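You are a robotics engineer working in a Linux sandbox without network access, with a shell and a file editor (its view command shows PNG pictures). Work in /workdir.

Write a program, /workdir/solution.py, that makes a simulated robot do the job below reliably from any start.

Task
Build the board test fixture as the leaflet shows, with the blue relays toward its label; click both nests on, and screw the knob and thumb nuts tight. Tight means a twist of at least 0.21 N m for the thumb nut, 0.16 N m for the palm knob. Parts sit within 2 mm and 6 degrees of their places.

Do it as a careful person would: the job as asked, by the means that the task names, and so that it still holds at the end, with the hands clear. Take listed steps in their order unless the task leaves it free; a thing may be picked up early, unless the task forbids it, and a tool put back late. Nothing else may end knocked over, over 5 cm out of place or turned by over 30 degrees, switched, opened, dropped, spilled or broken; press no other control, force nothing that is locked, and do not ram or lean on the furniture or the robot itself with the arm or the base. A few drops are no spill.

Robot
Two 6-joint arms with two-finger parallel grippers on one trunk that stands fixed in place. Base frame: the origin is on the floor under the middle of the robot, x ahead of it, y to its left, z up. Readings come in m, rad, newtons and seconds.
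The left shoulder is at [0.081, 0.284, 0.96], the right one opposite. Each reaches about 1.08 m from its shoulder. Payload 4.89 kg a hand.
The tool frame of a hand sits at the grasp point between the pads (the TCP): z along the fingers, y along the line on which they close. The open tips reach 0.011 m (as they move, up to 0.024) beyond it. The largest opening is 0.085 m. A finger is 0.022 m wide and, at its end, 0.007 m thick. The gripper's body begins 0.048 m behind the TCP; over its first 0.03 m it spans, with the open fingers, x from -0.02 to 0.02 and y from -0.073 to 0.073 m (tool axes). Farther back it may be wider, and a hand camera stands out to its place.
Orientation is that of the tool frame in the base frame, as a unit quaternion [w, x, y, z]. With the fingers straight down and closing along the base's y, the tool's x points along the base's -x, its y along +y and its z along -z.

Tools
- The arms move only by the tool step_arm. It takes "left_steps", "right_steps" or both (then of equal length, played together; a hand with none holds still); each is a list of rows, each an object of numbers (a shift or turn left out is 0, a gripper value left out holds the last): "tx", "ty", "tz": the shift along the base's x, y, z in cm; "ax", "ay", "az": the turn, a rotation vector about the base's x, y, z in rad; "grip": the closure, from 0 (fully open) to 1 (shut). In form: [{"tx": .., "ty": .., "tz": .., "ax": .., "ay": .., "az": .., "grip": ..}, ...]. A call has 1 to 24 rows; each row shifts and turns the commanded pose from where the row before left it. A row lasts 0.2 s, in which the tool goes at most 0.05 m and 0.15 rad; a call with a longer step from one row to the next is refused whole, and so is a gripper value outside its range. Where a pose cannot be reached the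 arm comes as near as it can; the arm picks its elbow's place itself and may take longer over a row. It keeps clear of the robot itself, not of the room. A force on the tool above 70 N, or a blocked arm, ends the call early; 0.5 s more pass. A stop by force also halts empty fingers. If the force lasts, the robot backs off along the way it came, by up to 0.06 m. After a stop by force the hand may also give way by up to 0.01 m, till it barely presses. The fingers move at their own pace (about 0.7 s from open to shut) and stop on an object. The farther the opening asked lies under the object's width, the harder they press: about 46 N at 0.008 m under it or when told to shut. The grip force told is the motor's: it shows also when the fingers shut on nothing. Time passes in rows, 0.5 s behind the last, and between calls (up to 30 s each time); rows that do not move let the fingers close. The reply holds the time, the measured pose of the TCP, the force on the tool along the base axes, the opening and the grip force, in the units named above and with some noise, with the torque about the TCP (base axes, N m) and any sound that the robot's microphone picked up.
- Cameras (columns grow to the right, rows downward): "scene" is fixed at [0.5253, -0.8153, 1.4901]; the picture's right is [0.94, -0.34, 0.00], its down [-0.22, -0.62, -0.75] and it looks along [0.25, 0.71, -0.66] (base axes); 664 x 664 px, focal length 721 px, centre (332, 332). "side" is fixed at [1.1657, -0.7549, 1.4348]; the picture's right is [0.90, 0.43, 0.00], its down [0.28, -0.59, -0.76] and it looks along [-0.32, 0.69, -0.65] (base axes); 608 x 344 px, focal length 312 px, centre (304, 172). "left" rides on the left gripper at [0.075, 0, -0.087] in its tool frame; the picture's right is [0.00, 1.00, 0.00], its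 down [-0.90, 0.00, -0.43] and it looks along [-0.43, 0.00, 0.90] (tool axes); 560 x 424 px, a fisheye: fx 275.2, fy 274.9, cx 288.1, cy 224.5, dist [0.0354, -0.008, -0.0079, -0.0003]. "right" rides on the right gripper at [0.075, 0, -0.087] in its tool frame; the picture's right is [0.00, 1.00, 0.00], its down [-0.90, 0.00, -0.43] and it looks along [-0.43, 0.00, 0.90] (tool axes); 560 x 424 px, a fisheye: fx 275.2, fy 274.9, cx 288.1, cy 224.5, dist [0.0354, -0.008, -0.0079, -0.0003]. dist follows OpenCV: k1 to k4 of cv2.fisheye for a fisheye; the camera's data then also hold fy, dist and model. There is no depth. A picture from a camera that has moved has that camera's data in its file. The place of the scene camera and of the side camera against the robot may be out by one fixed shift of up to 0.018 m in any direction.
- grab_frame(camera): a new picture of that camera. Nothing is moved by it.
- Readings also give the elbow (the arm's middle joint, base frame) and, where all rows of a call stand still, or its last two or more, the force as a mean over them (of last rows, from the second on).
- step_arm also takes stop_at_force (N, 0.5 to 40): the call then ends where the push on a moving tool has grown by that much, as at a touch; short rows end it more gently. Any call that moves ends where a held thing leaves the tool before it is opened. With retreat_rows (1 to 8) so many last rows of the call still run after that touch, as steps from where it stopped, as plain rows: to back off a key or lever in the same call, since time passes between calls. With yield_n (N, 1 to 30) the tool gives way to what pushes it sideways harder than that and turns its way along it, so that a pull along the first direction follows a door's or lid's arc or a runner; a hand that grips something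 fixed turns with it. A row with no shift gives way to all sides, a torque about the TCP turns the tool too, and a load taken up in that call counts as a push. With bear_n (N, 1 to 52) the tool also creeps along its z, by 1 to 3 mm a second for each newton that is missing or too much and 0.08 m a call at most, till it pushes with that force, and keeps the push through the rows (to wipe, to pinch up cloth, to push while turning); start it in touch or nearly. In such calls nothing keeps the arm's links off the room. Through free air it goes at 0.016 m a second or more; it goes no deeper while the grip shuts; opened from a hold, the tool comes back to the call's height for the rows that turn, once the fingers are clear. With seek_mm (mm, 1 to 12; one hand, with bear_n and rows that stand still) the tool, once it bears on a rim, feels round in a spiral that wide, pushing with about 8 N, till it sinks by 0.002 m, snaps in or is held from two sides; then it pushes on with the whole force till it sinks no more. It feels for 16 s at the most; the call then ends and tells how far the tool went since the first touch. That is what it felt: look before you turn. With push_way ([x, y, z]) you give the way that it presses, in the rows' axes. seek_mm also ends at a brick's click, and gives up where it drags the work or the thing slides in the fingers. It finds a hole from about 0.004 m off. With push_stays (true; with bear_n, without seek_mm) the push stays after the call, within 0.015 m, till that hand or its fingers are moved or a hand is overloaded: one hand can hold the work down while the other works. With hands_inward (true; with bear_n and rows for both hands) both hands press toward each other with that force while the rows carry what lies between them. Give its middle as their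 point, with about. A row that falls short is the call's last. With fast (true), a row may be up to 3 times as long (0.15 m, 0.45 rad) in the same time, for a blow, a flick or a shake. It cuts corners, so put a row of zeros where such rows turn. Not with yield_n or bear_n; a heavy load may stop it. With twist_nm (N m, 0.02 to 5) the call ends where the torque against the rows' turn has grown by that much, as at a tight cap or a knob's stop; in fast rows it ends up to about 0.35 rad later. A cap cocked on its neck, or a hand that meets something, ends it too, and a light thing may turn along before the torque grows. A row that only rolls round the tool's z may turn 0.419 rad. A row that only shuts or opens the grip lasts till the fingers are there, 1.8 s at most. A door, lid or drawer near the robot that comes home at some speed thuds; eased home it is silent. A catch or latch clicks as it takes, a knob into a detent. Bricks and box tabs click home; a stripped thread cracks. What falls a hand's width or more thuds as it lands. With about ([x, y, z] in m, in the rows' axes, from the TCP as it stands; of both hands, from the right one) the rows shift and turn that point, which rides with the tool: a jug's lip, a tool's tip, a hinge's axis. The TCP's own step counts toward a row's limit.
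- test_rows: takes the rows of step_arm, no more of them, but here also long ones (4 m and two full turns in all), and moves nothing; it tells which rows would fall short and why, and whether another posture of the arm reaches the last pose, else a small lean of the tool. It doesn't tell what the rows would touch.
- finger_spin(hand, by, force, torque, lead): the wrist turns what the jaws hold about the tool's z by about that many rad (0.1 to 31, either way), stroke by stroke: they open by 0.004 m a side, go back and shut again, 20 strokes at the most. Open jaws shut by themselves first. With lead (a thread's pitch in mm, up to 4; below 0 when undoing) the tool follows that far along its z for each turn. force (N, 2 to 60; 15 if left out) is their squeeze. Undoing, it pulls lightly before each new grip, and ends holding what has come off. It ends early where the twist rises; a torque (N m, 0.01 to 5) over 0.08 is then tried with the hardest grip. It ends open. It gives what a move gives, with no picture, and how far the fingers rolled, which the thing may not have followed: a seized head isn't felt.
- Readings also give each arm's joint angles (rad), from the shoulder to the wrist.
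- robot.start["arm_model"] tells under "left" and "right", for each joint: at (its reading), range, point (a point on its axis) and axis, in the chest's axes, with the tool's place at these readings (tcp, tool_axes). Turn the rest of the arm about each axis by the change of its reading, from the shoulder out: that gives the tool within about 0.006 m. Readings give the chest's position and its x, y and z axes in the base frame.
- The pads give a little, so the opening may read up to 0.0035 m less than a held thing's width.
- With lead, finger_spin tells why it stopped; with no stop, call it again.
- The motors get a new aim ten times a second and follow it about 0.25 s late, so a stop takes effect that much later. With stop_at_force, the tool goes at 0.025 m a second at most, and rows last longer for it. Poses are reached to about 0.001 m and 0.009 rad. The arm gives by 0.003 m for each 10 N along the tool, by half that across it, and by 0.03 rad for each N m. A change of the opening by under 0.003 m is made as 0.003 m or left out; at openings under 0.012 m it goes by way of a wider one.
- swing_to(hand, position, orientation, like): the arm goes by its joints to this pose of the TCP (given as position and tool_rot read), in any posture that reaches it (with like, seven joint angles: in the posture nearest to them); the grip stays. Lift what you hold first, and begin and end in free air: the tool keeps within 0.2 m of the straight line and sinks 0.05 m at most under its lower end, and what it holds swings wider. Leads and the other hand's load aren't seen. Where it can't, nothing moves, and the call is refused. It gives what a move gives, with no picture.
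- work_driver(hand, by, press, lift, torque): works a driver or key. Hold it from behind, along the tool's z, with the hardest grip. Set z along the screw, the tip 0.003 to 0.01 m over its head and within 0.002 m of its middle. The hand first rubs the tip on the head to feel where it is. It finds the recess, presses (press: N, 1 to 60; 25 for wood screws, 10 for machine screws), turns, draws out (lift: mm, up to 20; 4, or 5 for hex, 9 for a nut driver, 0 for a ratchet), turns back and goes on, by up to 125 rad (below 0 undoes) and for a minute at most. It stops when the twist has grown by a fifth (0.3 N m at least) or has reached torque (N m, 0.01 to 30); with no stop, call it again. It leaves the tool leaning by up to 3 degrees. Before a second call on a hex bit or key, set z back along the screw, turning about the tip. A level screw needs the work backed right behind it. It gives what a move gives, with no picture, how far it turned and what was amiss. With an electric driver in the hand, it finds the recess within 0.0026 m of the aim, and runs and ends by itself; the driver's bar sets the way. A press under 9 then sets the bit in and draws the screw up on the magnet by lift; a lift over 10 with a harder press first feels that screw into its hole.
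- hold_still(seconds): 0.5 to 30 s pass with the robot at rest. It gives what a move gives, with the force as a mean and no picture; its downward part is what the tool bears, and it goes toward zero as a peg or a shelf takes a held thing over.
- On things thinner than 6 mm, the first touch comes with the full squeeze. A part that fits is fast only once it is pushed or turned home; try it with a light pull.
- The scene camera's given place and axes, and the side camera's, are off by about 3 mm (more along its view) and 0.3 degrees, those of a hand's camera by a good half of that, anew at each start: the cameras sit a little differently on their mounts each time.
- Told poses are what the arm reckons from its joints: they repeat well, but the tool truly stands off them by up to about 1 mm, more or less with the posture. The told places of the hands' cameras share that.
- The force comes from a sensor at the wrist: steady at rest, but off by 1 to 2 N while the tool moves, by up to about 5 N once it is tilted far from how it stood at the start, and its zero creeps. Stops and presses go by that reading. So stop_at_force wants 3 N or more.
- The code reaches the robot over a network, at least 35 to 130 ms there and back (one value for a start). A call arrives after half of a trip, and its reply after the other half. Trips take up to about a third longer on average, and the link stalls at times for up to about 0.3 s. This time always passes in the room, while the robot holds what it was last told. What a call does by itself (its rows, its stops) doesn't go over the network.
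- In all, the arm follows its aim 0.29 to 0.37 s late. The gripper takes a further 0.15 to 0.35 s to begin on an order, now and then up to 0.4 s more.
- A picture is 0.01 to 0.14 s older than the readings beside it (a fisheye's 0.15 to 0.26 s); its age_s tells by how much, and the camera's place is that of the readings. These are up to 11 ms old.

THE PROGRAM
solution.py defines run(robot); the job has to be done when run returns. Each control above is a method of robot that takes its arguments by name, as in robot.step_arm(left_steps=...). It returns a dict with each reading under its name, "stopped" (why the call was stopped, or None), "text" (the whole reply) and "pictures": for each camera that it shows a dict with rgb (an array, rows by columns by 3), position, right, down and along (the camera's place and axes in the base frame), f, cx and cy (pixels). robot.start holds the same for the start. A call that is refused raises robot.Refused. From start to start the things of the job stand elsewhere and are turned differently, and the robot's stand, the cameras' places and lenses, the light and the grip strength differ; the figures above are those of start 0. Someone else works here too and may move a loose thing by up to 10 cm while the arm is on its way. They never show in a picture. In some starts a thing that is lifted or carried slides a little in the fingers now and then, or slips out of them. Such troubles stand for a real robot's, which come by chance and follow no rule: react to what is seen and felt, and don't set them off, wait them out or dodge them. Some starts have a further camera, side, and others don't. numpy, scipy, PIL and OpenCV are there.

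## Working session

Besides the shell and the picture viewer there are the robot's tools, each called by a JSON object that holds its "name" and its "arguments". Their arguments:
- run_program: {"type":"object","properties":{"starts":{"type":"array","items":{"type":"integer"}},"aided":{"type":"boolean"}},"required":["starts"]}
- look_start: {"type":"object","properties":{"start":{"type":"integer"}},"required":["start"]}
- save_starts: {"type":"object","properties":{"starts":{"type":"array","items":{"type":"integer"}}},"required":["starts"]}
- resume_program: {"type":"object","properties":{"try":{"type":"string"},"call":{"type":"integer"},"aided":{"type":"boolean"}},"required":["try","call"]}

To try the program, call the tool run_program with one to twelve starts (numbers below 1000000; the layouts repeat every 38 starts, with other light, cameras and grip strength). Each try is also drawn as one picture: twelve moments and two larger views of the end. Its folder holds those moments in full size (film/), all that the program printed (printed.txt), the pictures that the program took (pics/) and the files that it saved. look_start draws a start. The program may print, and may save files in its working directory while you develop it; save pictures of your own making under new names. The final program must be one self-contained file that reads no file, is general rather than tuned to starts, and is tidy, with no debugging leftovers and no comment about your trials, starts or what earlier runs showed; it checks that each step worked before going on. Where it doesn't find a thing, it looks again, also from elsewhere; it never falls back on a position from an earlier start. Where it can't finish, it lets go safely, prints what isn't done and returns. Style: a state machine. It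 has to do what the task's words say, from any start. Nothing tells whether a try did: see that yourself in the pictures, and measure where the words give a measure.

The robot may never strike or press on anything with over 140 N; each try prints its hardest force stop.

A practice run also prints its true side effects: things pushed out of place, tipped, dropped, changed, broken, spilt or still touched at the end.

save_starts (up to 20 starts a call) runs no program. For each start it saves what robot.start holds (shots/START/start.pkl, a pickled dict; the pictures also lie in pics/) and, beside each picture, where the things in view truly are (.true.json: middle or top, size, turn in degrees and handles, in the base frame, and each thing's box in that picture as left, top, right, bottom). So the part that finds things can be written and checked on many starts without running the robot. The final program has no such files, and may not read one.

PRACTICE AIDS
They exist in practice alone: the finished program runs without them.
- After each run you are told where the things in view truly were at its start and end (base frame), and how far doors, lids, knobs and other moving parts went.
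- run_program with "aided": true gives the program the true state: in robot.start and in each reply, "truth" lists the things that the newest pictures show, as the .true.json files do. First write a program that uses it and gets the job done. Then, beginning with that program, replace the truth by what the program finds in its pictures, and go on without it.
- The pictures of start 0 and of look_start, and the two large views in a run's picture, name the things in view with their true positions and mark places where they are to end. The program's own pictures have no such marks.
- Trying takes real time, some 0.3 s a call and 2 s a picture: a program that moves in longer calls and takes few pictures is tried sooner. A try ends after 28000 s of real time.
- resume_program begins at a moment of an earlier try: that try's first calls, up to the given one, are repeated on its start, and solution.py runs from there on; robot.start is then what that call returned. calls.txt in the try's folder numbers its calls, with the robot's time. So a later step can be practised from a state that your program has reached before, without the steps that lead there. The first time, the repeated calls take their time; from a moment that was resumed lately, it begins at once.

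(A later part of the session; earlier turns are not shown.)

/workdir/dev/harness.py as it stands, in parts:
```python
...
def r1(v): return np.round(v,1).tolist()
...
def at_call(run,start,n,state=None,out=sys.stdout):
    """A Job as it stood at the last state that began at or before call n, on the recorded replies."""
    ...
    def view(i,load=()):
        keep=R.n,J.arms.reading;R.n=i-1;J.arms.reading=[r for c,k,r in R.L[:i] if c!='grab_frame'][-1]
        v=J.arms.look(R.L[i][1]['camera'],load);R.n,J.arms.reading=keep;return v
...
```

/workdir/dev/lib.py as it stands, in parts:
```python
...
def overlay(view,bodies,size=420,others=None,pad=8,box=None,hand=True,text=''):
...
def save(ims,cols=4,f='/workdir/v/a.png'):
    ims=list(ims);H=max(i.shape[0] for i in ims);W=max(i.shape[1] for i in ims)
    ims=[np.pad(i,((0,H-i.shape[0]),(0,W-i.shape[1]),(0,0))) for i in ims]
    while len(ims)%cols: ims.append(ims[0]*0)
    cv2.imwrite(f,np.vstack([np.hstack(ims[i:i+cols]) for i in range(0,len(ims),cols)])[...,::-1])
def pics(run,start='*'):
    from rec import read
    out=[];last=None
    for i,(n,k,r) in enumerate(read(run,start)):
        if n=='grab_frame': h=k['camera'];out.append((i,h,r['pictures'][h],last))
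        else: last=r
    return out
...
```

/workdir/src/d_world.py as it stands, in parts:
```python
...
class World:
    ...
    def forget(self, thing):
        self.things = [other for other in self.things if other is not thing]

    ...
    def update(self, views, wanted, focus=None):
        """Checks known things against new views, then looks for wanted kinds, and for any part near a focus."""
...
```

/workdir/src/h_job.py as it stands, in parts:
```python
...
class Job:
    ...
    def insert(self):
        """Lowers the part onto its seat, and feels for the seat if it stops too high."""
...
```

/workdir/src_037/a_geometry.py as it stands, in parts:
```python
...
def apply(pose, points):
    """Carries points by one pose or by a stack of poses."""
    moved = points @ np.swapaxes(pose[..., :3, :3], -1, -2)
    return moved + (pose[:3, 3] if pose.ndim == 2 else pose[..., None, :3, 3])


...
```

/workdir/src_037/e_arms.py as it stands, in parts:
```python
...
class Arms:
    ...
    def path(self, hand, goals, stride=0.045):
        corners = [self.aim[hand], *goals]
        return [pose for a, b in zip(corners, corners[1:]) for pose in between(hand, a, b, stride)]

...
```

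```bash
cd /workdir && cat > /tmp/a.py <<'E'
import sys;sys.path.insert(0,'dev')
from harness import *
import lib
s0=lib.settle;l0=lib.locate;ims=[]
tl=lambda p:round(np.arccos(p[2,2].clip(-1,1))/DEG)
def s(k,p,V,O):
    r=s0(k,p,V,O)
    if k is K: print(f' t{tl(p)} z{apply(p,k.shape.middle)[2]*1e3:.0f}->{r[0]:.2f} t{tl(r[1])}',end=';')
    return r
def l(k,p,*a):
    if k is K: print('\n  locate',r1(p*1e3),end='')
    return l0(k,p,*a)
lib.settle=s;lib.locate=l
for run,st,n in((37,259,331),(37,259,347),(37,259,365),(27,171,132),(36,234,54)):
    J=at_call(run,st,n-1,'study');W=J.world;K=J.kind;V=[J.view(i) for i in J.pics(J.arms.robot.n+1,n)];W.forget(J.part)
    print('\n',st,n,[(t['centre'],t['tilt']) for t in J.arms.robot.L[n][2]['truth'] if t['name'].split()[-1]==K.name.split()[-1]],end='')
    W.update(V,[K],J.part.middle)
    if K.shape is BOARD: ims+=[overlay(v,[(BOARD,J.part.pose)],250,pad=25,text=str(v.n)) for v in V]
save(ims,4)
E
python3 /tmp/a.py
```

```text
 259 331 [([0.857, -0.094, 0.812], 107)]
  locate [854.9, -91.8, 820.4] t80 z804->0.54 t73; t80 z816->0.47 t77; t0 z799->0.20 t0;
 259 347 [([0.843, -0.097, 0.805], 154)]
  locate [844.4, -106.4, 800.4] t80 z796->0.46 t74; t80 z780->0.26 t87; t80 z780->0.38 t68;
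  locate [853.9, -75.5, 770.4] t80 z782->0.36 t73; t0 z799->0.29 t7;
 259 365 [([0.844, -0.098, 0.805], 155)]
  locate [842.5, -83.0, 815.4]
  locate [839.9, -105.5, 800.4] t80 z796->0.50 t72; t80 z784->0.35 t92; t80 z792->0.33 t81; t0 z799->0.28 t16;
 171 132 [([0.527, -0.025, 0.76], 101)]
  locate [528.9, -28.0, 748.3] t140 z772->0.25 t128; t140 z768->0.23 t147; t0 z768->0.05 t0;
 234 54 [([0.605, -0.018, 0.76], 101)]
  locate [610.3, -15.5, 748.3] t80 z760->0.48 t84;
```

View /workdir/v/a.png

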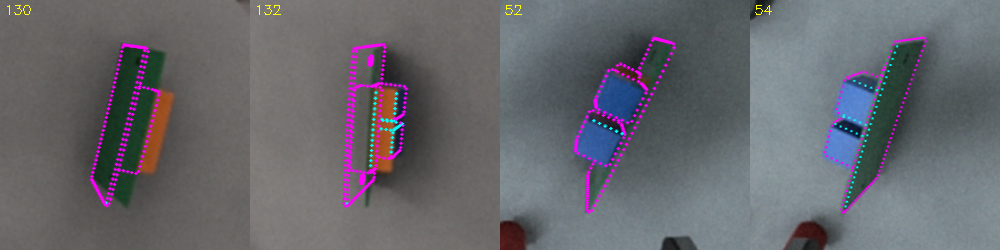

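```bash
cd /workdir && ls && wc src/*.py && cat src/d_world.py
```

```text
dev
first
pics
runs
shots
solution.py
src
src_021
src_022
src_024
src_026
src_027
src_035
src_036
src_037
start0
v
   247   1286  10044 src/a_geometry.py
    40    248   1771 src/b1_hand.py
    40    349   2531 src/b2_parts.py
   110    796   5351 src/b3_kinds.py
   280   1958  15642 src/c_view.py
   439   3100  24379 src/d_world.py
   150    831   7224 src/e_arms.py
    95    687   5790 src/f_space.py
   254   1874  13791 src/g_plan.py
    94    530   4445 src/g_turning.py
   491   2411  23697 src/h_job.py
  2240  14070 114665 total


# ---------------------------------------------------------------- finding things

PLAUSIBLE, CERTAIN = 0.5, 0.65
STANDING = leeway((20, 20, 8), (0.1, 0.1, 30))
# Ways in which a held part may have moved: how unlikely it is, the slide in mm, the tilt in degrees, the search in mm.
SLIDES = ((0, (0.7, 0.3, 0.6), 1.2, 2.5), (0.1, (1, 0.3, 5), 2, 6), (0.18, (6, 0.3, 6), 12, 8))


def ranked(options):
    """Tuples in the order of their first item, the greatest first."""
    return sorted(options, key=lambda option: -option[0])


def best(options):
    return next(iter(ranked(options)), (0, None))


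def paint_at(views, name, points):
    """How much points in space look like a paint, on average over the views that show them."""
    total, weights = np.zeros(points.shape[:-1]), 0.05
    for view in views:
        weight = view.shows(points) * (0.4 / np.linalg.norm(points - view.eye, axis=-1)) ** 2
        total += weight * sample(view.paint(name), view.project(points)) / 255
        weights = weights + weight
    return total / weights


def best_views(views, point, count=3):
    """The sharpest views of a point, from different sides."""
    chosen = []
    for view in sorted(views, key=lambda view: -view.scale(point)):
        if view.shows(point) and all(unit(view.eye - point) @ unit(other.eye - point) < 0.995 for other in chosen):
            chosen.append(view)
    return chosen[:count]


def silhouette_scores(kind, attitudes, middles, view, others):
    """How well each attitude, with its middle at each of some points, covers the kind's paints in a view."""
    shape, typical = kind.shape, middles[len(middles) // 2]
    zoom = 13 / (shape.radius * view.scale(typical))
    pixels = np.clip(view.project(middles), -30, view.size + 30)
    corner = pixels.min(0) - 16 / zoom
    cells = np.rint((pixels - corner) * zoom).astype(int) - 16
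    known = view.drawn(others, lambda paint: 1 + (paint in kind.paints))
    trust = view.open * np.where(known == 1, 0.3, 1)
    layers = [trust * (view.paint(name) * (known < 2) / 255 - 0.35) for name in kind.paints]
    image = cv2.GaussianBlur(np.dstack(layers).astype(np.float32), (0, 0), 0.4 / zoom)
    image = cv2.warpAffine(image, zoom * np.c_[np.eye(2), -corner], tuple(cells.max(0) + 33))
    scores = []
    for attitude in attitudes:
        pose = shift(typical) @ attitude @ shift(-shape.middle)
        stencil = view.drawn([(shape, pose)], lambda paint: [float(paint == name) for name in kind.paints],
                             view.project(typical) - 16 / zoom, zoom, np.zeros((33, 33, len(layers)), np.float32))
        scores.append(cv2.matchTemplate(image, stencil, cv2.TM_CCORR)[cells[:, 1], cells[:, 0]])
    return np.array(scores) / 13 ** 2


def likelihood_of_lying(shape, pose, others):
    """Less than one for a body that is not borne up round its middle, or is sunk into others; thin ones fit holes."""
    points = apply(pose, np.vstack([cloud(shape).mean(0), cloud(shape)]))
    distance = distance_to(others, points)
    borne, sunk = np.float32((points - points[0])[distance < 2.5 * MM, :2] / MM), np.mean(distance < -2 * MM)
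    at_rest = (len(borne) > 0 and sunk < 0.4 and points[:, 2].min() > BENCH - 4 * MM
               and cv2.pointPolygonTest(cv2.convexHull(borne), (0, 0), True) > -2.5)
    return (1 if at_rest else 0.75) * (1 - 0.3 * ramp(sunk, 0.05, 0.15) * (shape.radius > 0.03))


def share_in_sight(shape, pose, views, others):
    """The greatest share of a body that one of some views would show, and not in front of the leaflet."""
    points, shares = apply(pose, cloud(shape, 0.02)), [0]
    for view in views:
        depth, ground, _ = first_hits(others, view.eye, unit(points - view.eye))
        unhidden = view.shows(points) & (depth > np.linalg.norm(points - view.eye, axis=1) - 5 * MM)
        shares.append(np.mean(unhidden & (ground != "print")))
    return max(shares)


def credibility(shape, pose, views, others):
    """The match, lessened for a pose that is not at rest, and for a colourless part against a confusing ground."""
    score = match(shape, pose, views, others)
    if shape.solids[0].paint == "metal":
        score *= ramp(score, 0.3, 0.85) * ramp(share_in_sight(shape, pose, views, others), 0.35, 0.65)
    elif shape.solids[0].paint in ("white", "black"):
        middle = apply(pose, shape.middle)
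        grounds = [first_hits(others, view.eye, unit(middle - view.eye)[None])[1] for view in views]
        score *= 1 - 0.25 * np.isin(grounds, ("", "metal", "orange"), invert=True).mean()
    return score * (shape.radius > 0.1 or likelihood_of_lying(shape, pose, others)) + 0.05 * (pose[2, 2] > 0.9999)


def settle(kind, pose, views, others):
    """Fits a rough pose, by preference as standing flat, and tells how credible it is."""
    shape, search = kind.shape, 2 * MM + 0.12 * kind.shape.radius
    poses = [fit(shape, pose, views, FREE, search, others)] if kind.grips else []
    if abs(pose[2, 2]) > 0.999:
        poses.append(fit(shape, pose, views, STANDING if kind.grips else LEVEL, search, others))
        clearance = apply(poses[-1], shape.corners)[:, 2].min() - BENCH
        if kind.grips and clearance < 4 * MM:
            poses[-1] = fit(shape, shift(-clearance * Z) @ poses[-1], views, LEVEL, search / 2, others)
    return best((credibility(shape, pose, views, others), pose) for pose in poses)


def locate(kind, point, sight, views, others):
    """The best match and pose of a kind of thing that was sighted along a line through a point."""
    shape, attitudes = kind.shape, kind.attitudes()
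    rests = np.array([BENCH - apply(attitude, shape.corners - shape.middle)[:, 2].min() for attitude in attitudes])
    if kind.grips:
        heights = np.arange(max(rests.min(), point[2] - 0.02), point[2] + 0.026, min(shape.radius / 8, 4 * MM))
    else:
        rests = np.full(len(rests), BENCH + shape.middle[2])
        heights = rests[:1]
    aside = np.linspace(-0.7, 0.7, 15) * shape.radius
    offsets = grid(heights - point[2], aside, aside)
    middles = point + offsets @ [sight / sight[2], X, Y]
    scores = np.mean([silhouette_scores(kind, attitudes, middles, view, others) for view in views], 0)
    floating = middles[:, 2] - rests[:, None]
    scores -= 9 * (floating < -3 * MM) + 0.02 * (floating > 3 * MM)
    merit = scores.max(1)
    best_by_tip = {tuple(attitudes[k][2].round(2)): k for k in np.argsort(merit)}
    poses = [shift(middles[scores[k].argmax()]) @ attitudes[k] @ shift(-shape.middle)
             for k in {*best_by_tip.values(), *np.argsort(-merit)[:3]}
             if merit[k] > max(0.03, (0.75 if k else 0.4) * merit.max())]
    find = best(settle(kind, pose, views, others) for pose in poses)
    return jolted(kind, *find, views, others) if kind.long else find


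def jolted(kind, score, pose, views, others):
    """Improves a poor find of a plate by fitting it anew from poses round it, for as long as that helps."""
    if not 0.12 < score < 0.72:
        return score, pose
    jolts = [*(shift(X * slide * MM) for slide in (-36, -24, -12, 12, 24, 36)),
             *(turn(axis * tilt * DEG) for axis in (X, Y / 2, Y) for tilt in (-30, 30)), shift(-15 * MM * Z),
             shift(15 * MM * Z), turned_over(8 * MM)]
    find = best([(score, pose), *(settle(kind, pose @ jolt, views, others) for jolt in jolts)])
    return jolted(kind, *find, views, others) if find[0] > score + 0.02 else find


def outlines(kind, top, views):
    """Level poses in which both long sides of a plate and its holes lie on edges of the pictures, the best first."""
    xs, ys = np.arange(-720, 721, 3) * MM, np.arange(-420, 361, 3) * MM
    stencil, trials = grid(*(np.arange(-32, 33) * 3 * MM,) * 2).reshape(65, 65, 2), []
    for level in (0, 0.012, 0.02, 0.04, 0.07):
        spots = apply(top, grid(xs, ys, [level + 8 * MM])).reshape(len(xs), len(ys), 3)
        edge, paint = (paint_at(views, name, spots) for name in ("edge", kind.paints[0]))
        for yaw in np.arange(0, 180, 4) * DEG:
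< truncated lines 218-241 >
...onzero(near)[:4])
            find = best([find, jolted(kind, *rough, clearest, others)])
            poses = [pose for pose, tried in zip(poses, near) if not tried]
    return find


def with_faces_told(shape, pose, earlier, views):
    """A pose, turned over if the press plate's stud, or the earlier pose of a nest on its edge, calls for it."""
    under, on_top = sorted((pose, pose @ turned_over(shape.middle[2] * 2 if shape is NEST else 8 * MM)),
                           key=lambda either: either[2, 2])
    if shape is PRESS_PLATE:
        return on_top if paint_at(views, "edge", apply(on_top, STUD.rings[0])).mean() > 0.25 else under
    if shape is NEST and on_top[2, 2] < 0.5:
        return max(under, on_top, key=lambda either: either[:3, 2] @ (earlier + pose / 2)[:3, 2])
    return pose


def seen_in_hand(kind, hold, view, others):
    """The pose of a held part in the tool's axes: as expected, unless it has plainly sunk or shifted."""
    shape, expected, options = kind.shape, view.tool @ hold, [(0.42, hold)]
    axes = aligned(view.tool, Z, -Z)[:3, :3]
    for doubt, slide, tilt, search in SLIDES:
        prior = leeway(slide, (0.3, tilt, 0.5), axes)
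        pose = fit(shape, expected, [view], prior, search * MM, others)
        shrunk = view.drawn([(shape, pose)]).sum() / (view.drawn([(shape, expected)]).sum() + 1)
        score = match(shape, pose, [view], others) * min(1, shrunk / 0.9)
        surprise = gap(expected, pose) @ prior @ gap(expected, pose)
        options.append((score - doubt - 0.02 * min(surprise, 10), inverse(view.tool) @ pose))
        if score > 0.58 and surprise < 3:
            break
    return best(options)[1]


def sweep(merit, centre, span):
    """The pose on the bench's level with the most merit, sought within a span of x, y and heading round a pose."""
    for counts in ((29, 27, 19), (11, 11, 11)):
        trials = span * grid(*(np.linspace(-1, 1, count) for count in counts))
        poses = centre @ np.array([shift((x, y, 0)) @ turn(Z * yaw) for x, y, yaw in trials])
        merits = np.concatenate([merit(batch) for batch in np.split(poses, counts[0])])
        centre, span = poses[merits.argmax()], np.divide(span, 8)
    return centre


def find_leaflet(views):
    """The pose of the leaflet, the most striking thing on the bench."""
    across, up = grid(np.linspace(-0.19, 0.19, 9), (0.025, 0.08, 0.15)).T
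    face = np.c_[across, up * np.cos(60 * DEG), up * np.sin(60 * DEG)]
    around = np.vstack([grid(np.linspace(-0.19, 0.19, 9), [-0.03], [0]), face[:3] - 0.06 * X, face[-3:] + 0.06 * X])

    def merit(poses):
        inside, outside = (paint_at(views, "print", apply(poses, points)).mean(1) for points in (face, around))
        return inside - 0.7 * outside

    rough = sweep(merit, shift((0.95, -0.15, BENCH)) @ turn(-Z * np.pi / 2), (0.65, 0.35, 62 * DEG))
    return fit(LEAFLET, rough, views, LEVEL, 25 * MM)


def find_top(views, leaflet):
    """The pose of the bench's top, by the change of tone at its ends and front; its y points to the back."""
    xs, ys = np.arange(-1000, 1000, 4) * MM, np.arange(-800, 400, 4) * MM
    spots = apply(leaflet, grid(xs, ys, [0])).reshape(len(xs), len(ys), 3)
    tones = np.float32(np.dstack([paint_at(views, name, spots) for name in ("grey", "light")]))
    ends, front = grid((-1, 1), np.linspace(-0.95, 0.2, 12), [0]), grid(np.linspace(-0.95, 0.95, 30), [-1], [0])
    outline = np.vstack([ends, front])
    probes = np.vstack([outline * (*BENCH_HALVES, 0) + np.trunc(outline) * off * MM for off in (-40, -14, -4, 4, 14)])

    def merit(poses):
        cells = (apply(inverse(leaflet) @ poses, probes)[..., 1::-1] - (ys[0], xs[0])) / (4 * MM)
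        deep, inner, just_in, just_out, outer = np.split(sample(tones, cells), 5, 1)
        within, across, sharp = (ramp(np.abs(step).sum(-1), 0.02, 0.2)
                                 for step in (deep - inner, inner - outer, just_in - just_out))
        return ((across + sharp) * (1 - within) * (outer.sum(-1) > 0.05)).mean(1)

    return sweep(merit, aligned(leaflet, Z, Z) @ shift((0, -0.13, BENCH - leaflet[2, 3])), (0.16, 0.06, 15 * DEG))


def find_cartons(views, top):
    """Generous boxes round the cardboard cartons along the back of the bench."""
    xs, ys = np.arange(-660, 661, 6), np.arange(-20, 361, 6)
    seen = paint_at(views, "card", apply(top, grid(xs, ys, [45]) * MM).reshape(len(xs), len(ys), 3)) > 0.45
    solid = cv2.morphologyEx(seen.astype(np.uint8), cv2.MORPH_OPEN, np.ones((4, 4)))
    boxes = [box("card", 6 * rows + 24, 6 * columns + 24, 0, 70, (xs[row] + 3 * rows, ys[column] + 3 * columns))
             for column, row, columns, rows, _ in cv2.connectedComponentsWithStats(solid)[2][1:]]
    return [(Shape([carton]), top) for carton in boxes]


@dataclass(eq=False)
class Thing:
    kind: Kind
    pose: np.ndarray
    score: float
    sharpness: float

    @property
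    def middle(self):
        return apply(self.pose, self.kind.shape.middle)


class World:
    """What stands on the bench, as far as the pictures have shown it."""

    def __init__(self):
        self.leaflet, self.top, self.scenery, self.things = None, None, [], []
        self.berth, self.unsafe = 0.055, []
        self.fixture, self.fitted = FIXTURE, []

    def find_furniture(self, views):
        self.leaflet = find_leaflet(views)
        self.top = find_top(views, self.leaflet)

    def all(self, kind):
        return sorted((thing for thing in self.things if thing.kind is kind), key=lambda thing: -thing.score)

    @property
    def base(self):
        return next(iter(self.all(self.fixture)), None)

    @property
    def due(self):
        """The kind of part that goes on next."""
        return next((kind for kind in STEPS if self.free_seats(kind)), None)

    def bodies(self, *without):
        return [(thing.kind.shape, thing.pose) for thing in self.things if thing not in without] + self.scenery

    def sure_bodies(self, kind):
        """All bodies but the doubtful finds of a kind."""
        return self.bodies(*(thing for thing in self.all(kind) if thing.score <= CERTAIN))

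    def free_seats(self, kind):
        return [seat for seat in kind.seats()
                if not any(done is kind and np.allclose(pose[:2, 3], seat[:2, 3]) for done, pose in self.fitted)]

    def turned_seats(self, kind):
        """The free seats, each in all the turns that the part's symmetry allows."""
        return [seat @ spin for seat in self.free_seats(kind) for spin in kind.spins()]

    def assemble(self, fitted):
        """Notes which parts, each with its seat, the fixture now has."""
        base, self.fitted = self.base, fitted
        shape = joined([(BASE, frame()), *((kind.shape, seat) for kind, seat in fitted)])
        self.fixture = Kind("base", shape, ("slate", "white", "orange"), 1)
        if base:
            base.kind = self.fixture

    def forget(self, thing):
        self.things = [other for other in self.things if other is not thing]

    def on_fixture(self, part):
        points = apply(inverse(self.base.pose) @ part.pose, cloud(part.kind.shape))
        return (np.abs(points[:, :2]) < (0.098, 0.053)).all(1).any()

    def sits(self, kind, seat, views, least):
        """Whether views show a fitted part in its seat, rather than missing, raised or askew."""
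        shape, base = kind.shape, self.base.pose
        others = [(BASE, base), *((done.shape, base @ place) for done, place in self.fitted if place is not seat),
                  *self.bodies(self.base)]
        snug, loose = leeway((0.5, 0.5, 0.7 + kind.rest), (1, 1, 4)), leeway((3, 3, 4), (6, 6, 8))
        score = match(shape, fit(shape, base @ seat, views, snug, 3 * MM, others), views, others)
        rivals = [fit(shape, raised(base @ seat, height * MM), views, loose, 4 * MM, others) for height in (0, 6, 12)]
        if len(views) > 1 and score < CERTAIN:
            rivals.append(locate(kind, apply(base @ seat, shape.middle), -Z, views, others)[1])
        return score > least and all(kind.seated(base @ seat, pose) or match(shape, pose, views, others) < score + 0.1
                                     for pose in rivals if pose is not None)

    def on_bench(self, point):
        return (np.abs(apply(inverse(self.top), point)[:2]) < BENCH_HALVES + 0.01).all()

    def seat_under(self, part):
        """The free seat that a part stands on or just over, turned as the part is; else None."""
        kind, pose = part.kind, inverse(self.base.pose) @ part.kind.ends(part.pose)[0]
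        seats = [seat for seat in self.turned_seats(kind) if kind.seated(seat, pose)]
        return min(seats, key=lambda seat: abs(gap(seat, pose)[5]), default=None)

    def update(self, views, wanted, focus=None):
        """Checks known things against new views, then looks for wanted kinds, and for any part near a focus."""
        before = list(self.things)
        for thing in before:
            if thing.kind not in STANDS or thing.score <= CERTAIN:
                self.review(thing, views)
        wanted = [self.fixture, *STANDS, *wanted, *(thing.kind for thing in before if thing not in self.things)]
        for kind in (self.fixture, *map(KINDS.get, PLAINEST_FIRST)):
            metal = kind.paints[0] == "metal"
            if kind in wanted and self.lacks(kind):
                if metal:
                    self.accept(kind, *locate_by_outline(kind, self.top, views, self.sure_bodies(kind)), views)
                else:
                    self.notice(kind, views, lambda point: self.lacks(kind))
                self.try_seats(kind, views)
            elif focus is not None and kind.grips and not metal and self.free_seats(kind):
                self.notice(kind, views, lambda point: np.linalg.norm((point - focus)[:2]) < 0.06)
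        for thing in [thing for thing in self.things if thing not in before and thing.score < CERTAIN]:
            self.review(thing, views)

    def try_seats(self, kind, views):
        """Looks whether a missing part of the step in hand has fallen into a seat."""
        for seat in self.free_seats(kind) if self.base and kind is self.due else ():
            self.try_pose(kind, raised(self.base.pose @ seat, kind.rest * MM), views)

    def try_pose(self, kind, pose, views):
        """Looks whether a missing part lies about as a pose has it."""
        clearest = best_views(views, apply(pose, kind.shape.middle))
        if len(clearest) > 1 and self.lacks(kind):
            self.accept(kind, *settle(kind, pose, clearest, self.sure_bodies(kind)), clearest)

    def lacks(self, kind):
        return sum(thing.score > CERTAIN for thing in self.all(kind)) < len(self.free_seats(kind))

    def review(self, thing, views):
        kind, views = thing.kind, best_views(views, thing.middle)
        if len(views) > 1 and views[0].scale(thing.middle) > min(0.9 * thing.sharpness, 1100):
            others = self.bodies(thing)
            lying = kind.grips and abs(thing.pose[2, 2]) < 0.999
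            thing.pose = fit(kind.shape, thing.pose, views, FREE if lying else LEVEL, 4 * MM, others)
            thing.score = credibility(kind.shape, thing.pose, views, others)
            thing.sharpness = views[0].scale(thing.middle)
            if thing.score < PLAUSIBLE * (0.7 if kind is self.fixture else 1):
                self.forget(thing)
                self.unsafe.append(thing.middle)

    def sightings(self, kind, views):
        """Patches of the kind's paint and size, as points in space with their views, sharpest first."""
        found, shape, paint = [], kind.shape, kind.paints[0]
        alike = (paint, "print", "card")
        bodies = [body for body in self.sure_bodies(kind) if any(solid.paint in alike for solid in body[0].solids)]
        for view in views:
            claimed = view.drawn(bodies, lambda other: int(other in alike))
            mask = (view.paint(paint) > 110) & view.open & (cv2.dilate(claimed, np.ones((5, 5))) == 0)
            thin = np.ones((int(0.2 * shape.radius * view.focal[0] / (view.eye[2] - BENCH + 0.1)) + 1,) * 2)
            _, labels, stats, middles = cv2.connectedComponentsWithStats(
                cv2.morphologyEx(np.uint8(mask), cv2.MORPH_OPEN, thin))
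            points = view.at_height(middles, BENCH + min(shape.middle[2], 0.02))
            for label, point in enumerate(points[1:], 1):
                size = stats[label, 4] / (view.scale(point) * shape.radius) ** 2
                if 0.15 < size < 10 and view.scale(point) > 560 and self.on_bench(point):
                    if kind.grips and self.base:
                        patch = np.argwhere(labels == label)[::stats[label, 4] // 20 + 1, ::-1]
                        point = self.perch(kind, patch, point, view, views)
                    found.append((point, view))
        return sorted(found, key=lambda sighting: -sighting[1].scale(sighting[0]))

    def perch(self, kind, patch, point, view, views):
        """Where a patch of pixels lies: at a point on the bench, or nearer if other views put it on the fixture."""
        heights = point[2] + np.arange(0, 0.11, 5 * MM)
        points = view.at_height(view.project(point), heights[:, None])
        borne = distance_to([(self.fixture.shape, self.base.pose)], points) < min(kind.shape.radius, 0.021)
        others = [other for other in best_views(views, point, 4) if other is not view]
        if not borne[4:].any() or not others:
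            return point
        agreement = paint_at(others, kind.paints[0], view.at_height(patch, heights[:, None, None])).mean(1)
        return points[np.argmax(np.where(borne, agreement, -1) - heights)]

    def notice(self, kind, views, worth_a_try):
        tried = [thing.middle for thing in self.all(kind) if thing.score > CERTAIN]
        for point, view in self.sightings(kind, views):
            sight, clearest = unit(point - view.eye), best_views(views, point)
            fresh = all(np.linalg.norm(np.cross(other - point, sight)) > 0.5 * kind.shape.radius for other in tried)
            if fresh and len(clearest) > 1 and worth_a_try(point):
                self.accept(kind, *locate(kind, point, sight, clearest, self.sure_bodies(kind)), clearest)
                tried += [point, *(thing.middle for thing in self.all(kind) if thing.score > CERTAIN)]

    def accept(self, kind, score, pose, views):
        """Takes in a find, in place of poorer finds of its kind on the same spot."""
        if score > (PLAUSIBLE if self.lacks(kind) else CERTAIN):
            new = Thing(kind, pose, score, max(view.scale(pose[:3, 3]) for view in views))
            rivals = [old for old in self.all(kind) if np.linalg.norm(old.middle - new.middle) < kind.shape.radius / 2]
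            if all(old.score < score for old in rivals):
                self.things = [thing for thing in self.things if thing not in rivals] + [new]
        if not self.lacks(kind):
            self.things = [thing for thing in self.things if thing.kind is not kind or thing.score > CERTAIN]
```

```bash
cd /workdir && cat dev/st.py && cat dev/build.py && cat dev/stub.py && cat src/b3_kinds.py
```

```text
"""st.py PATTERN [runs]: redoes the locate step of recorded studies of parts in odd places; prints those that are off."""
import sys;sys.path.insert(0,'/workdir/dev')
from harness import *
import re
from multiprocessing import Pool
def one(a):
    run,st,n0,n1=a
    J=at_call(run,st,n0,'study',out=open('/dev/null','w'));W=J.world;K=J.kind;L=J.arms.robot.L;spot=J.part.middle
    T=[t for t in L[n1][2].get('truth',[]) if t['name'].split()[-1]==K.name.split()[-1] and(not K.long or t['name']==K.name) and np.linalg.norm(spot-t['centre'])<.035]
    if not T: return
    T=min(T,key=lambda t:np.linalg.norm(spot-t['centre']))
    if T['tilt']<3 and not W.on_fixture(J.part): return
    V=[J.view(i) for i in J.pics(n0+1,n1)];W.forget(J.part);W.update(V,[K],spot)
    p=min(W.all(K),key=lambda p:np.linalg.norm(p.middle-T['centre']),default=None)
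    if not p: return f"{run}:{st} {n1} {K.name} NONE t{T['tilt']}"
    e=np.linalg.norm(p.middle-T['centre'])*1e3;t=np.arccos(p.pose[2,2].clip(-1,1))/DEG;dt=min(abs(t-T['tilt']),abs(180-t-T['tilt']) if K.reversible or K.long or abs(t-90)<25 else 99)
    return f"{run}:{st} {n1} {K.name} s{p.score:.2f} e{e:.0f} t{t:.0f}/{T['tilt']}" if e>3+8*(K.shape is PRESS_PLATE) or dt>6 else ''
jobs=[]
for f in sorted(glob.glob('/workdir/runs/0[2-9]*/snaps.pkl')):
    d=os.path.dirname(f);run,st=map(int,re.findall(r'\d+',d))
    if not os.path.isdir(d+'/keep') or sys.argv[2:] and str(run) not in sys.argv[2:]: continue
    L=snaps(run,st);seen=[]
    for a,b in zip(L,L[1:]):
        if a['state']=='study' and re.search(sys.argv[1],a['kind']) and sum(np.abs(a['part'][1]-s).max()<.02 for s in seen)<1: jobs.append((run,st,a['n'],b['n']));seen.append(a['part'][1])
with Pool(2) as p: O=[x for x in p.map(one,jobs,1) if x is not None]
print(len(O),'cases:',' | '.join(x for x in O if x))
import glob
open('/workdir/solution.py','w').write(''.join(open(f).read() for f in sorted(glob.glob('/workdir/src/*.py'))))
import os, sys
sys.path.insert(0, '/workdir/dev')
from harness import run, OPT


# ---------------------------------------------------------------- what is known of each kind of thing

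ROUND = 24


class Grip:
    """Two opposite faces of a part, and how far below their middle the finger tips go; given in mm."""

    def __init__(self, middle, axis, width, breadth, height, depth):
        self.middle, self.axis, self.width, self.depth = np.multiply(middle, MM), axis, width * MM, depth * MM
        steps = np.linspace(-0.5, 0.5, 9) * MM
        up = Y if axis is Z else Z
        self.face = self.middle + grid(steps * breadth, steps * height) @ [np.cross(axis, up), up]


@dataclass(eq=False)
class Kind:
    """A kind of thing and its seats in the base's axes, in mm.

    Counted up from its seat, a part meets it at lead_in, stands at rest until it is pushed or
    turned home, and may be let go at drop to slide the remaining way.
    """
    name: str
    shape: Shape
    paints: tuple
    symmetry: int
    places: tuple = ((0, 0),)
    level: float = 0
    lead_in: float = 0
    rest: float = 0
    drop: float = 0
    grips: tuple = ()
    reversible: bool = False
    clicks: bool = False
    twist: float = 0

    def seats(self):
        return [shift(np.array([*place, self.level]) * MM) for place in self.places]

    def spins(self):
        return [turn(Z * 2 * np.pi * k / self.symmetry) for k in range(self.symmetry)]

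    def ends(self, pose):
        """A pose and, if either end may be up, the same with the ends swapped."""
        swapped = pose @ turned_over(2 * self.shape.middle[2])
        return [end for end in (pose, swapped) if end[2, 2] > -0.3] if self.reversible else [pose]

    def seated(self, seat, pose):
        """Whether a pose is on a seat, or as near to it as such a part stands before it is driven home."""
        shifts, turns = np.array([(2, 2, 2 + 1.5 * self.rest), (6, 6, 181 if self.symmetry == ROUND else 8)])
        return (np.abs(gap(seat, pose)) < np.r_[shifts * MM, turns * DEG]).all()

    @property
    def long(self):
        return bool(self.grips) and self.shape.radius > 0.06

    def attitudes(self):
        """The ways in which such a thing may lie, upright ones first."""
        if not self.grips:
            tips = [0 * X]
        elif self.long:
            tips = [0 * X, 30 * X, 60 * X, 85 * X, 25 * Y]
        elif self.symmetry == ROUND:
            tips = [Y * angle for angle in (0, 25, 60, 90, 110, 180)[:4 if self.reversible else 6]]
        else:
            tips = [angle * axis for angle in (35, 80, 140) for axis in (X, Y, -X, -Y)[:4 // self.symmetry]]
            tips = [0 * X, 180 * X, *tips]
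        return [turn(Z * yaw * DEG) @ turn(tip * DEG) for tip in tips
                for yaw in range(0, 360 if tip.sum() % 180 else 360 // self.symmetry, 15)]


def plate_grips(width):
    return (*(Grip((x, 0, 4), Y, width, 16, 8, 8) for x in (0, 20, -20, 42, -42)),
            *(Grip((x, width / 2 - 5, 4), Z, 8, 16, 10, 9) for x in (0, 42, -42)))


FIXTURE = Kind("base", BASE, ("slate", "white"), 1)
STANDS = (Kind("rack", RACK, ("cream",), 2), Kind("tray", TRAY, ("cream",), 1))
STEPS = (
    Kind("relay board", BOARD, ("green", "blue", "orange"), 1, level=20, lead_in=7,
         grips=(Grip((0, -8, 11), X, 35, 14, 11, 6.5), Grip((0, 0.65, 8), Y, 38.7, 16, 7, 4),
                Grip((0, 0, 0.8), X, 76, 16, 1.6, 4))),
    Kind("pillar", PILLAR, ("brass",), ROUND, CORNERS, level=10, lead_in=7, reversible=True,
         grips=(Grip((0, 0, 26), Y, 13, 2, 14, 7.5), Grip((0, 0, 20), Z, 40, 4, 4, 9))),
    Kind("probe plate", PROBE_PLATE, ("orange",), 2, level=43, lead_in=60,
         grips=plate_grips(58)),
    Kind("probe block", BLOCK, ("beige",), 2, WINDOWS, level=41, lead_in=10, drop=3,
         grips=(Grip((0, 0, 14.5), X, 20, 12, 5, 3.5), Grip((0, 0, 14.5), Y, 28, 12, 5, 3.5),
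                Grip((0, 0, 4), X, 14, 12, 7, 4), Grip((0, 0, 4), Y, 20, 8, 7, 4),
                Grip((0, 0, 8.5), Z, 17, 12, 16, 9))),
    Kind("nest", NEST, ("blue",), 2, WINDOWS, level=51.3, lead_in=8, rest=1.8, clicks=True,
         grips=(Grip((0, 0, 6.5), Y, 54, 14, 8, 4.5), Grip((0, 0, 6.5), X, 40, 14, 8, 4.5),
                Grip((15, 0, 5.35), Z, 10.7, 8, 14, 9), Grip((0, 22, 5.35), Z, 10.7, 14, 8, 9))),
    Kind("sleeve", SLEEVE, ("red",), ROUND, POSTS, level=51, lead_in=52, drop=10, reversible=True,
         grips=(Grip((0, 0, 22), Y, 20, 2, 14, 8), Grip((0, 0, 15), Z, 30, 16, 16, 9))),
    Kind("press plate", PRESS_PLATE, ("metal",), 2, level=81, lead_in=22,
         grips=plate_grips(40)),
    Kind("presser pin", PIN, ("white",), ROUND, WINDOWS, level=67, lead_in=22, drop=10,
         grips=(Grip((0, 0, 27.5), Y, 14, 2, 7, 4.5), Grip((0, 0, 11), Y, 7, 2, 10, 6),
                Grip((0, 0, 16), Z, 32, 4, 4, 9))),
    Kind("palm knob", KNOB, ("green",), ROUND, level=89, lead_in=11, rest=6.5, twist=0.16,
         grips=(Grip((0, 0, 24), Y, 29.5, 4, 9, 7), Grip((0, 0, 7), Y, 15, 2, 12, 6),
                Grip((0, 0, 16.2), Z, 32.4, 10, 10, 9))),
    Kind("thumb nut", NUT, ("black",), ROUND, POSTS, level=89, lead_in=14, rest=7.3, twist=0.21,
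         grips=(Grip((0, 0, 10), Y, 27.5, 4, 9, 7), Grip((0, 0, 7.3), Z, 14.6, 14, 14, 9))),
)
KINDS = {kind.shape: kind for kind in (FIXTURE, *STANDS, *STEPS)}
PLAINEST_FIRST = (PROBE_PLATE, PRESS_PLATE, TRAY, RACK, BOARD, NEST, KNOB, SLEEVE, BLOCK, PILLAR, NUT, PIN)
```

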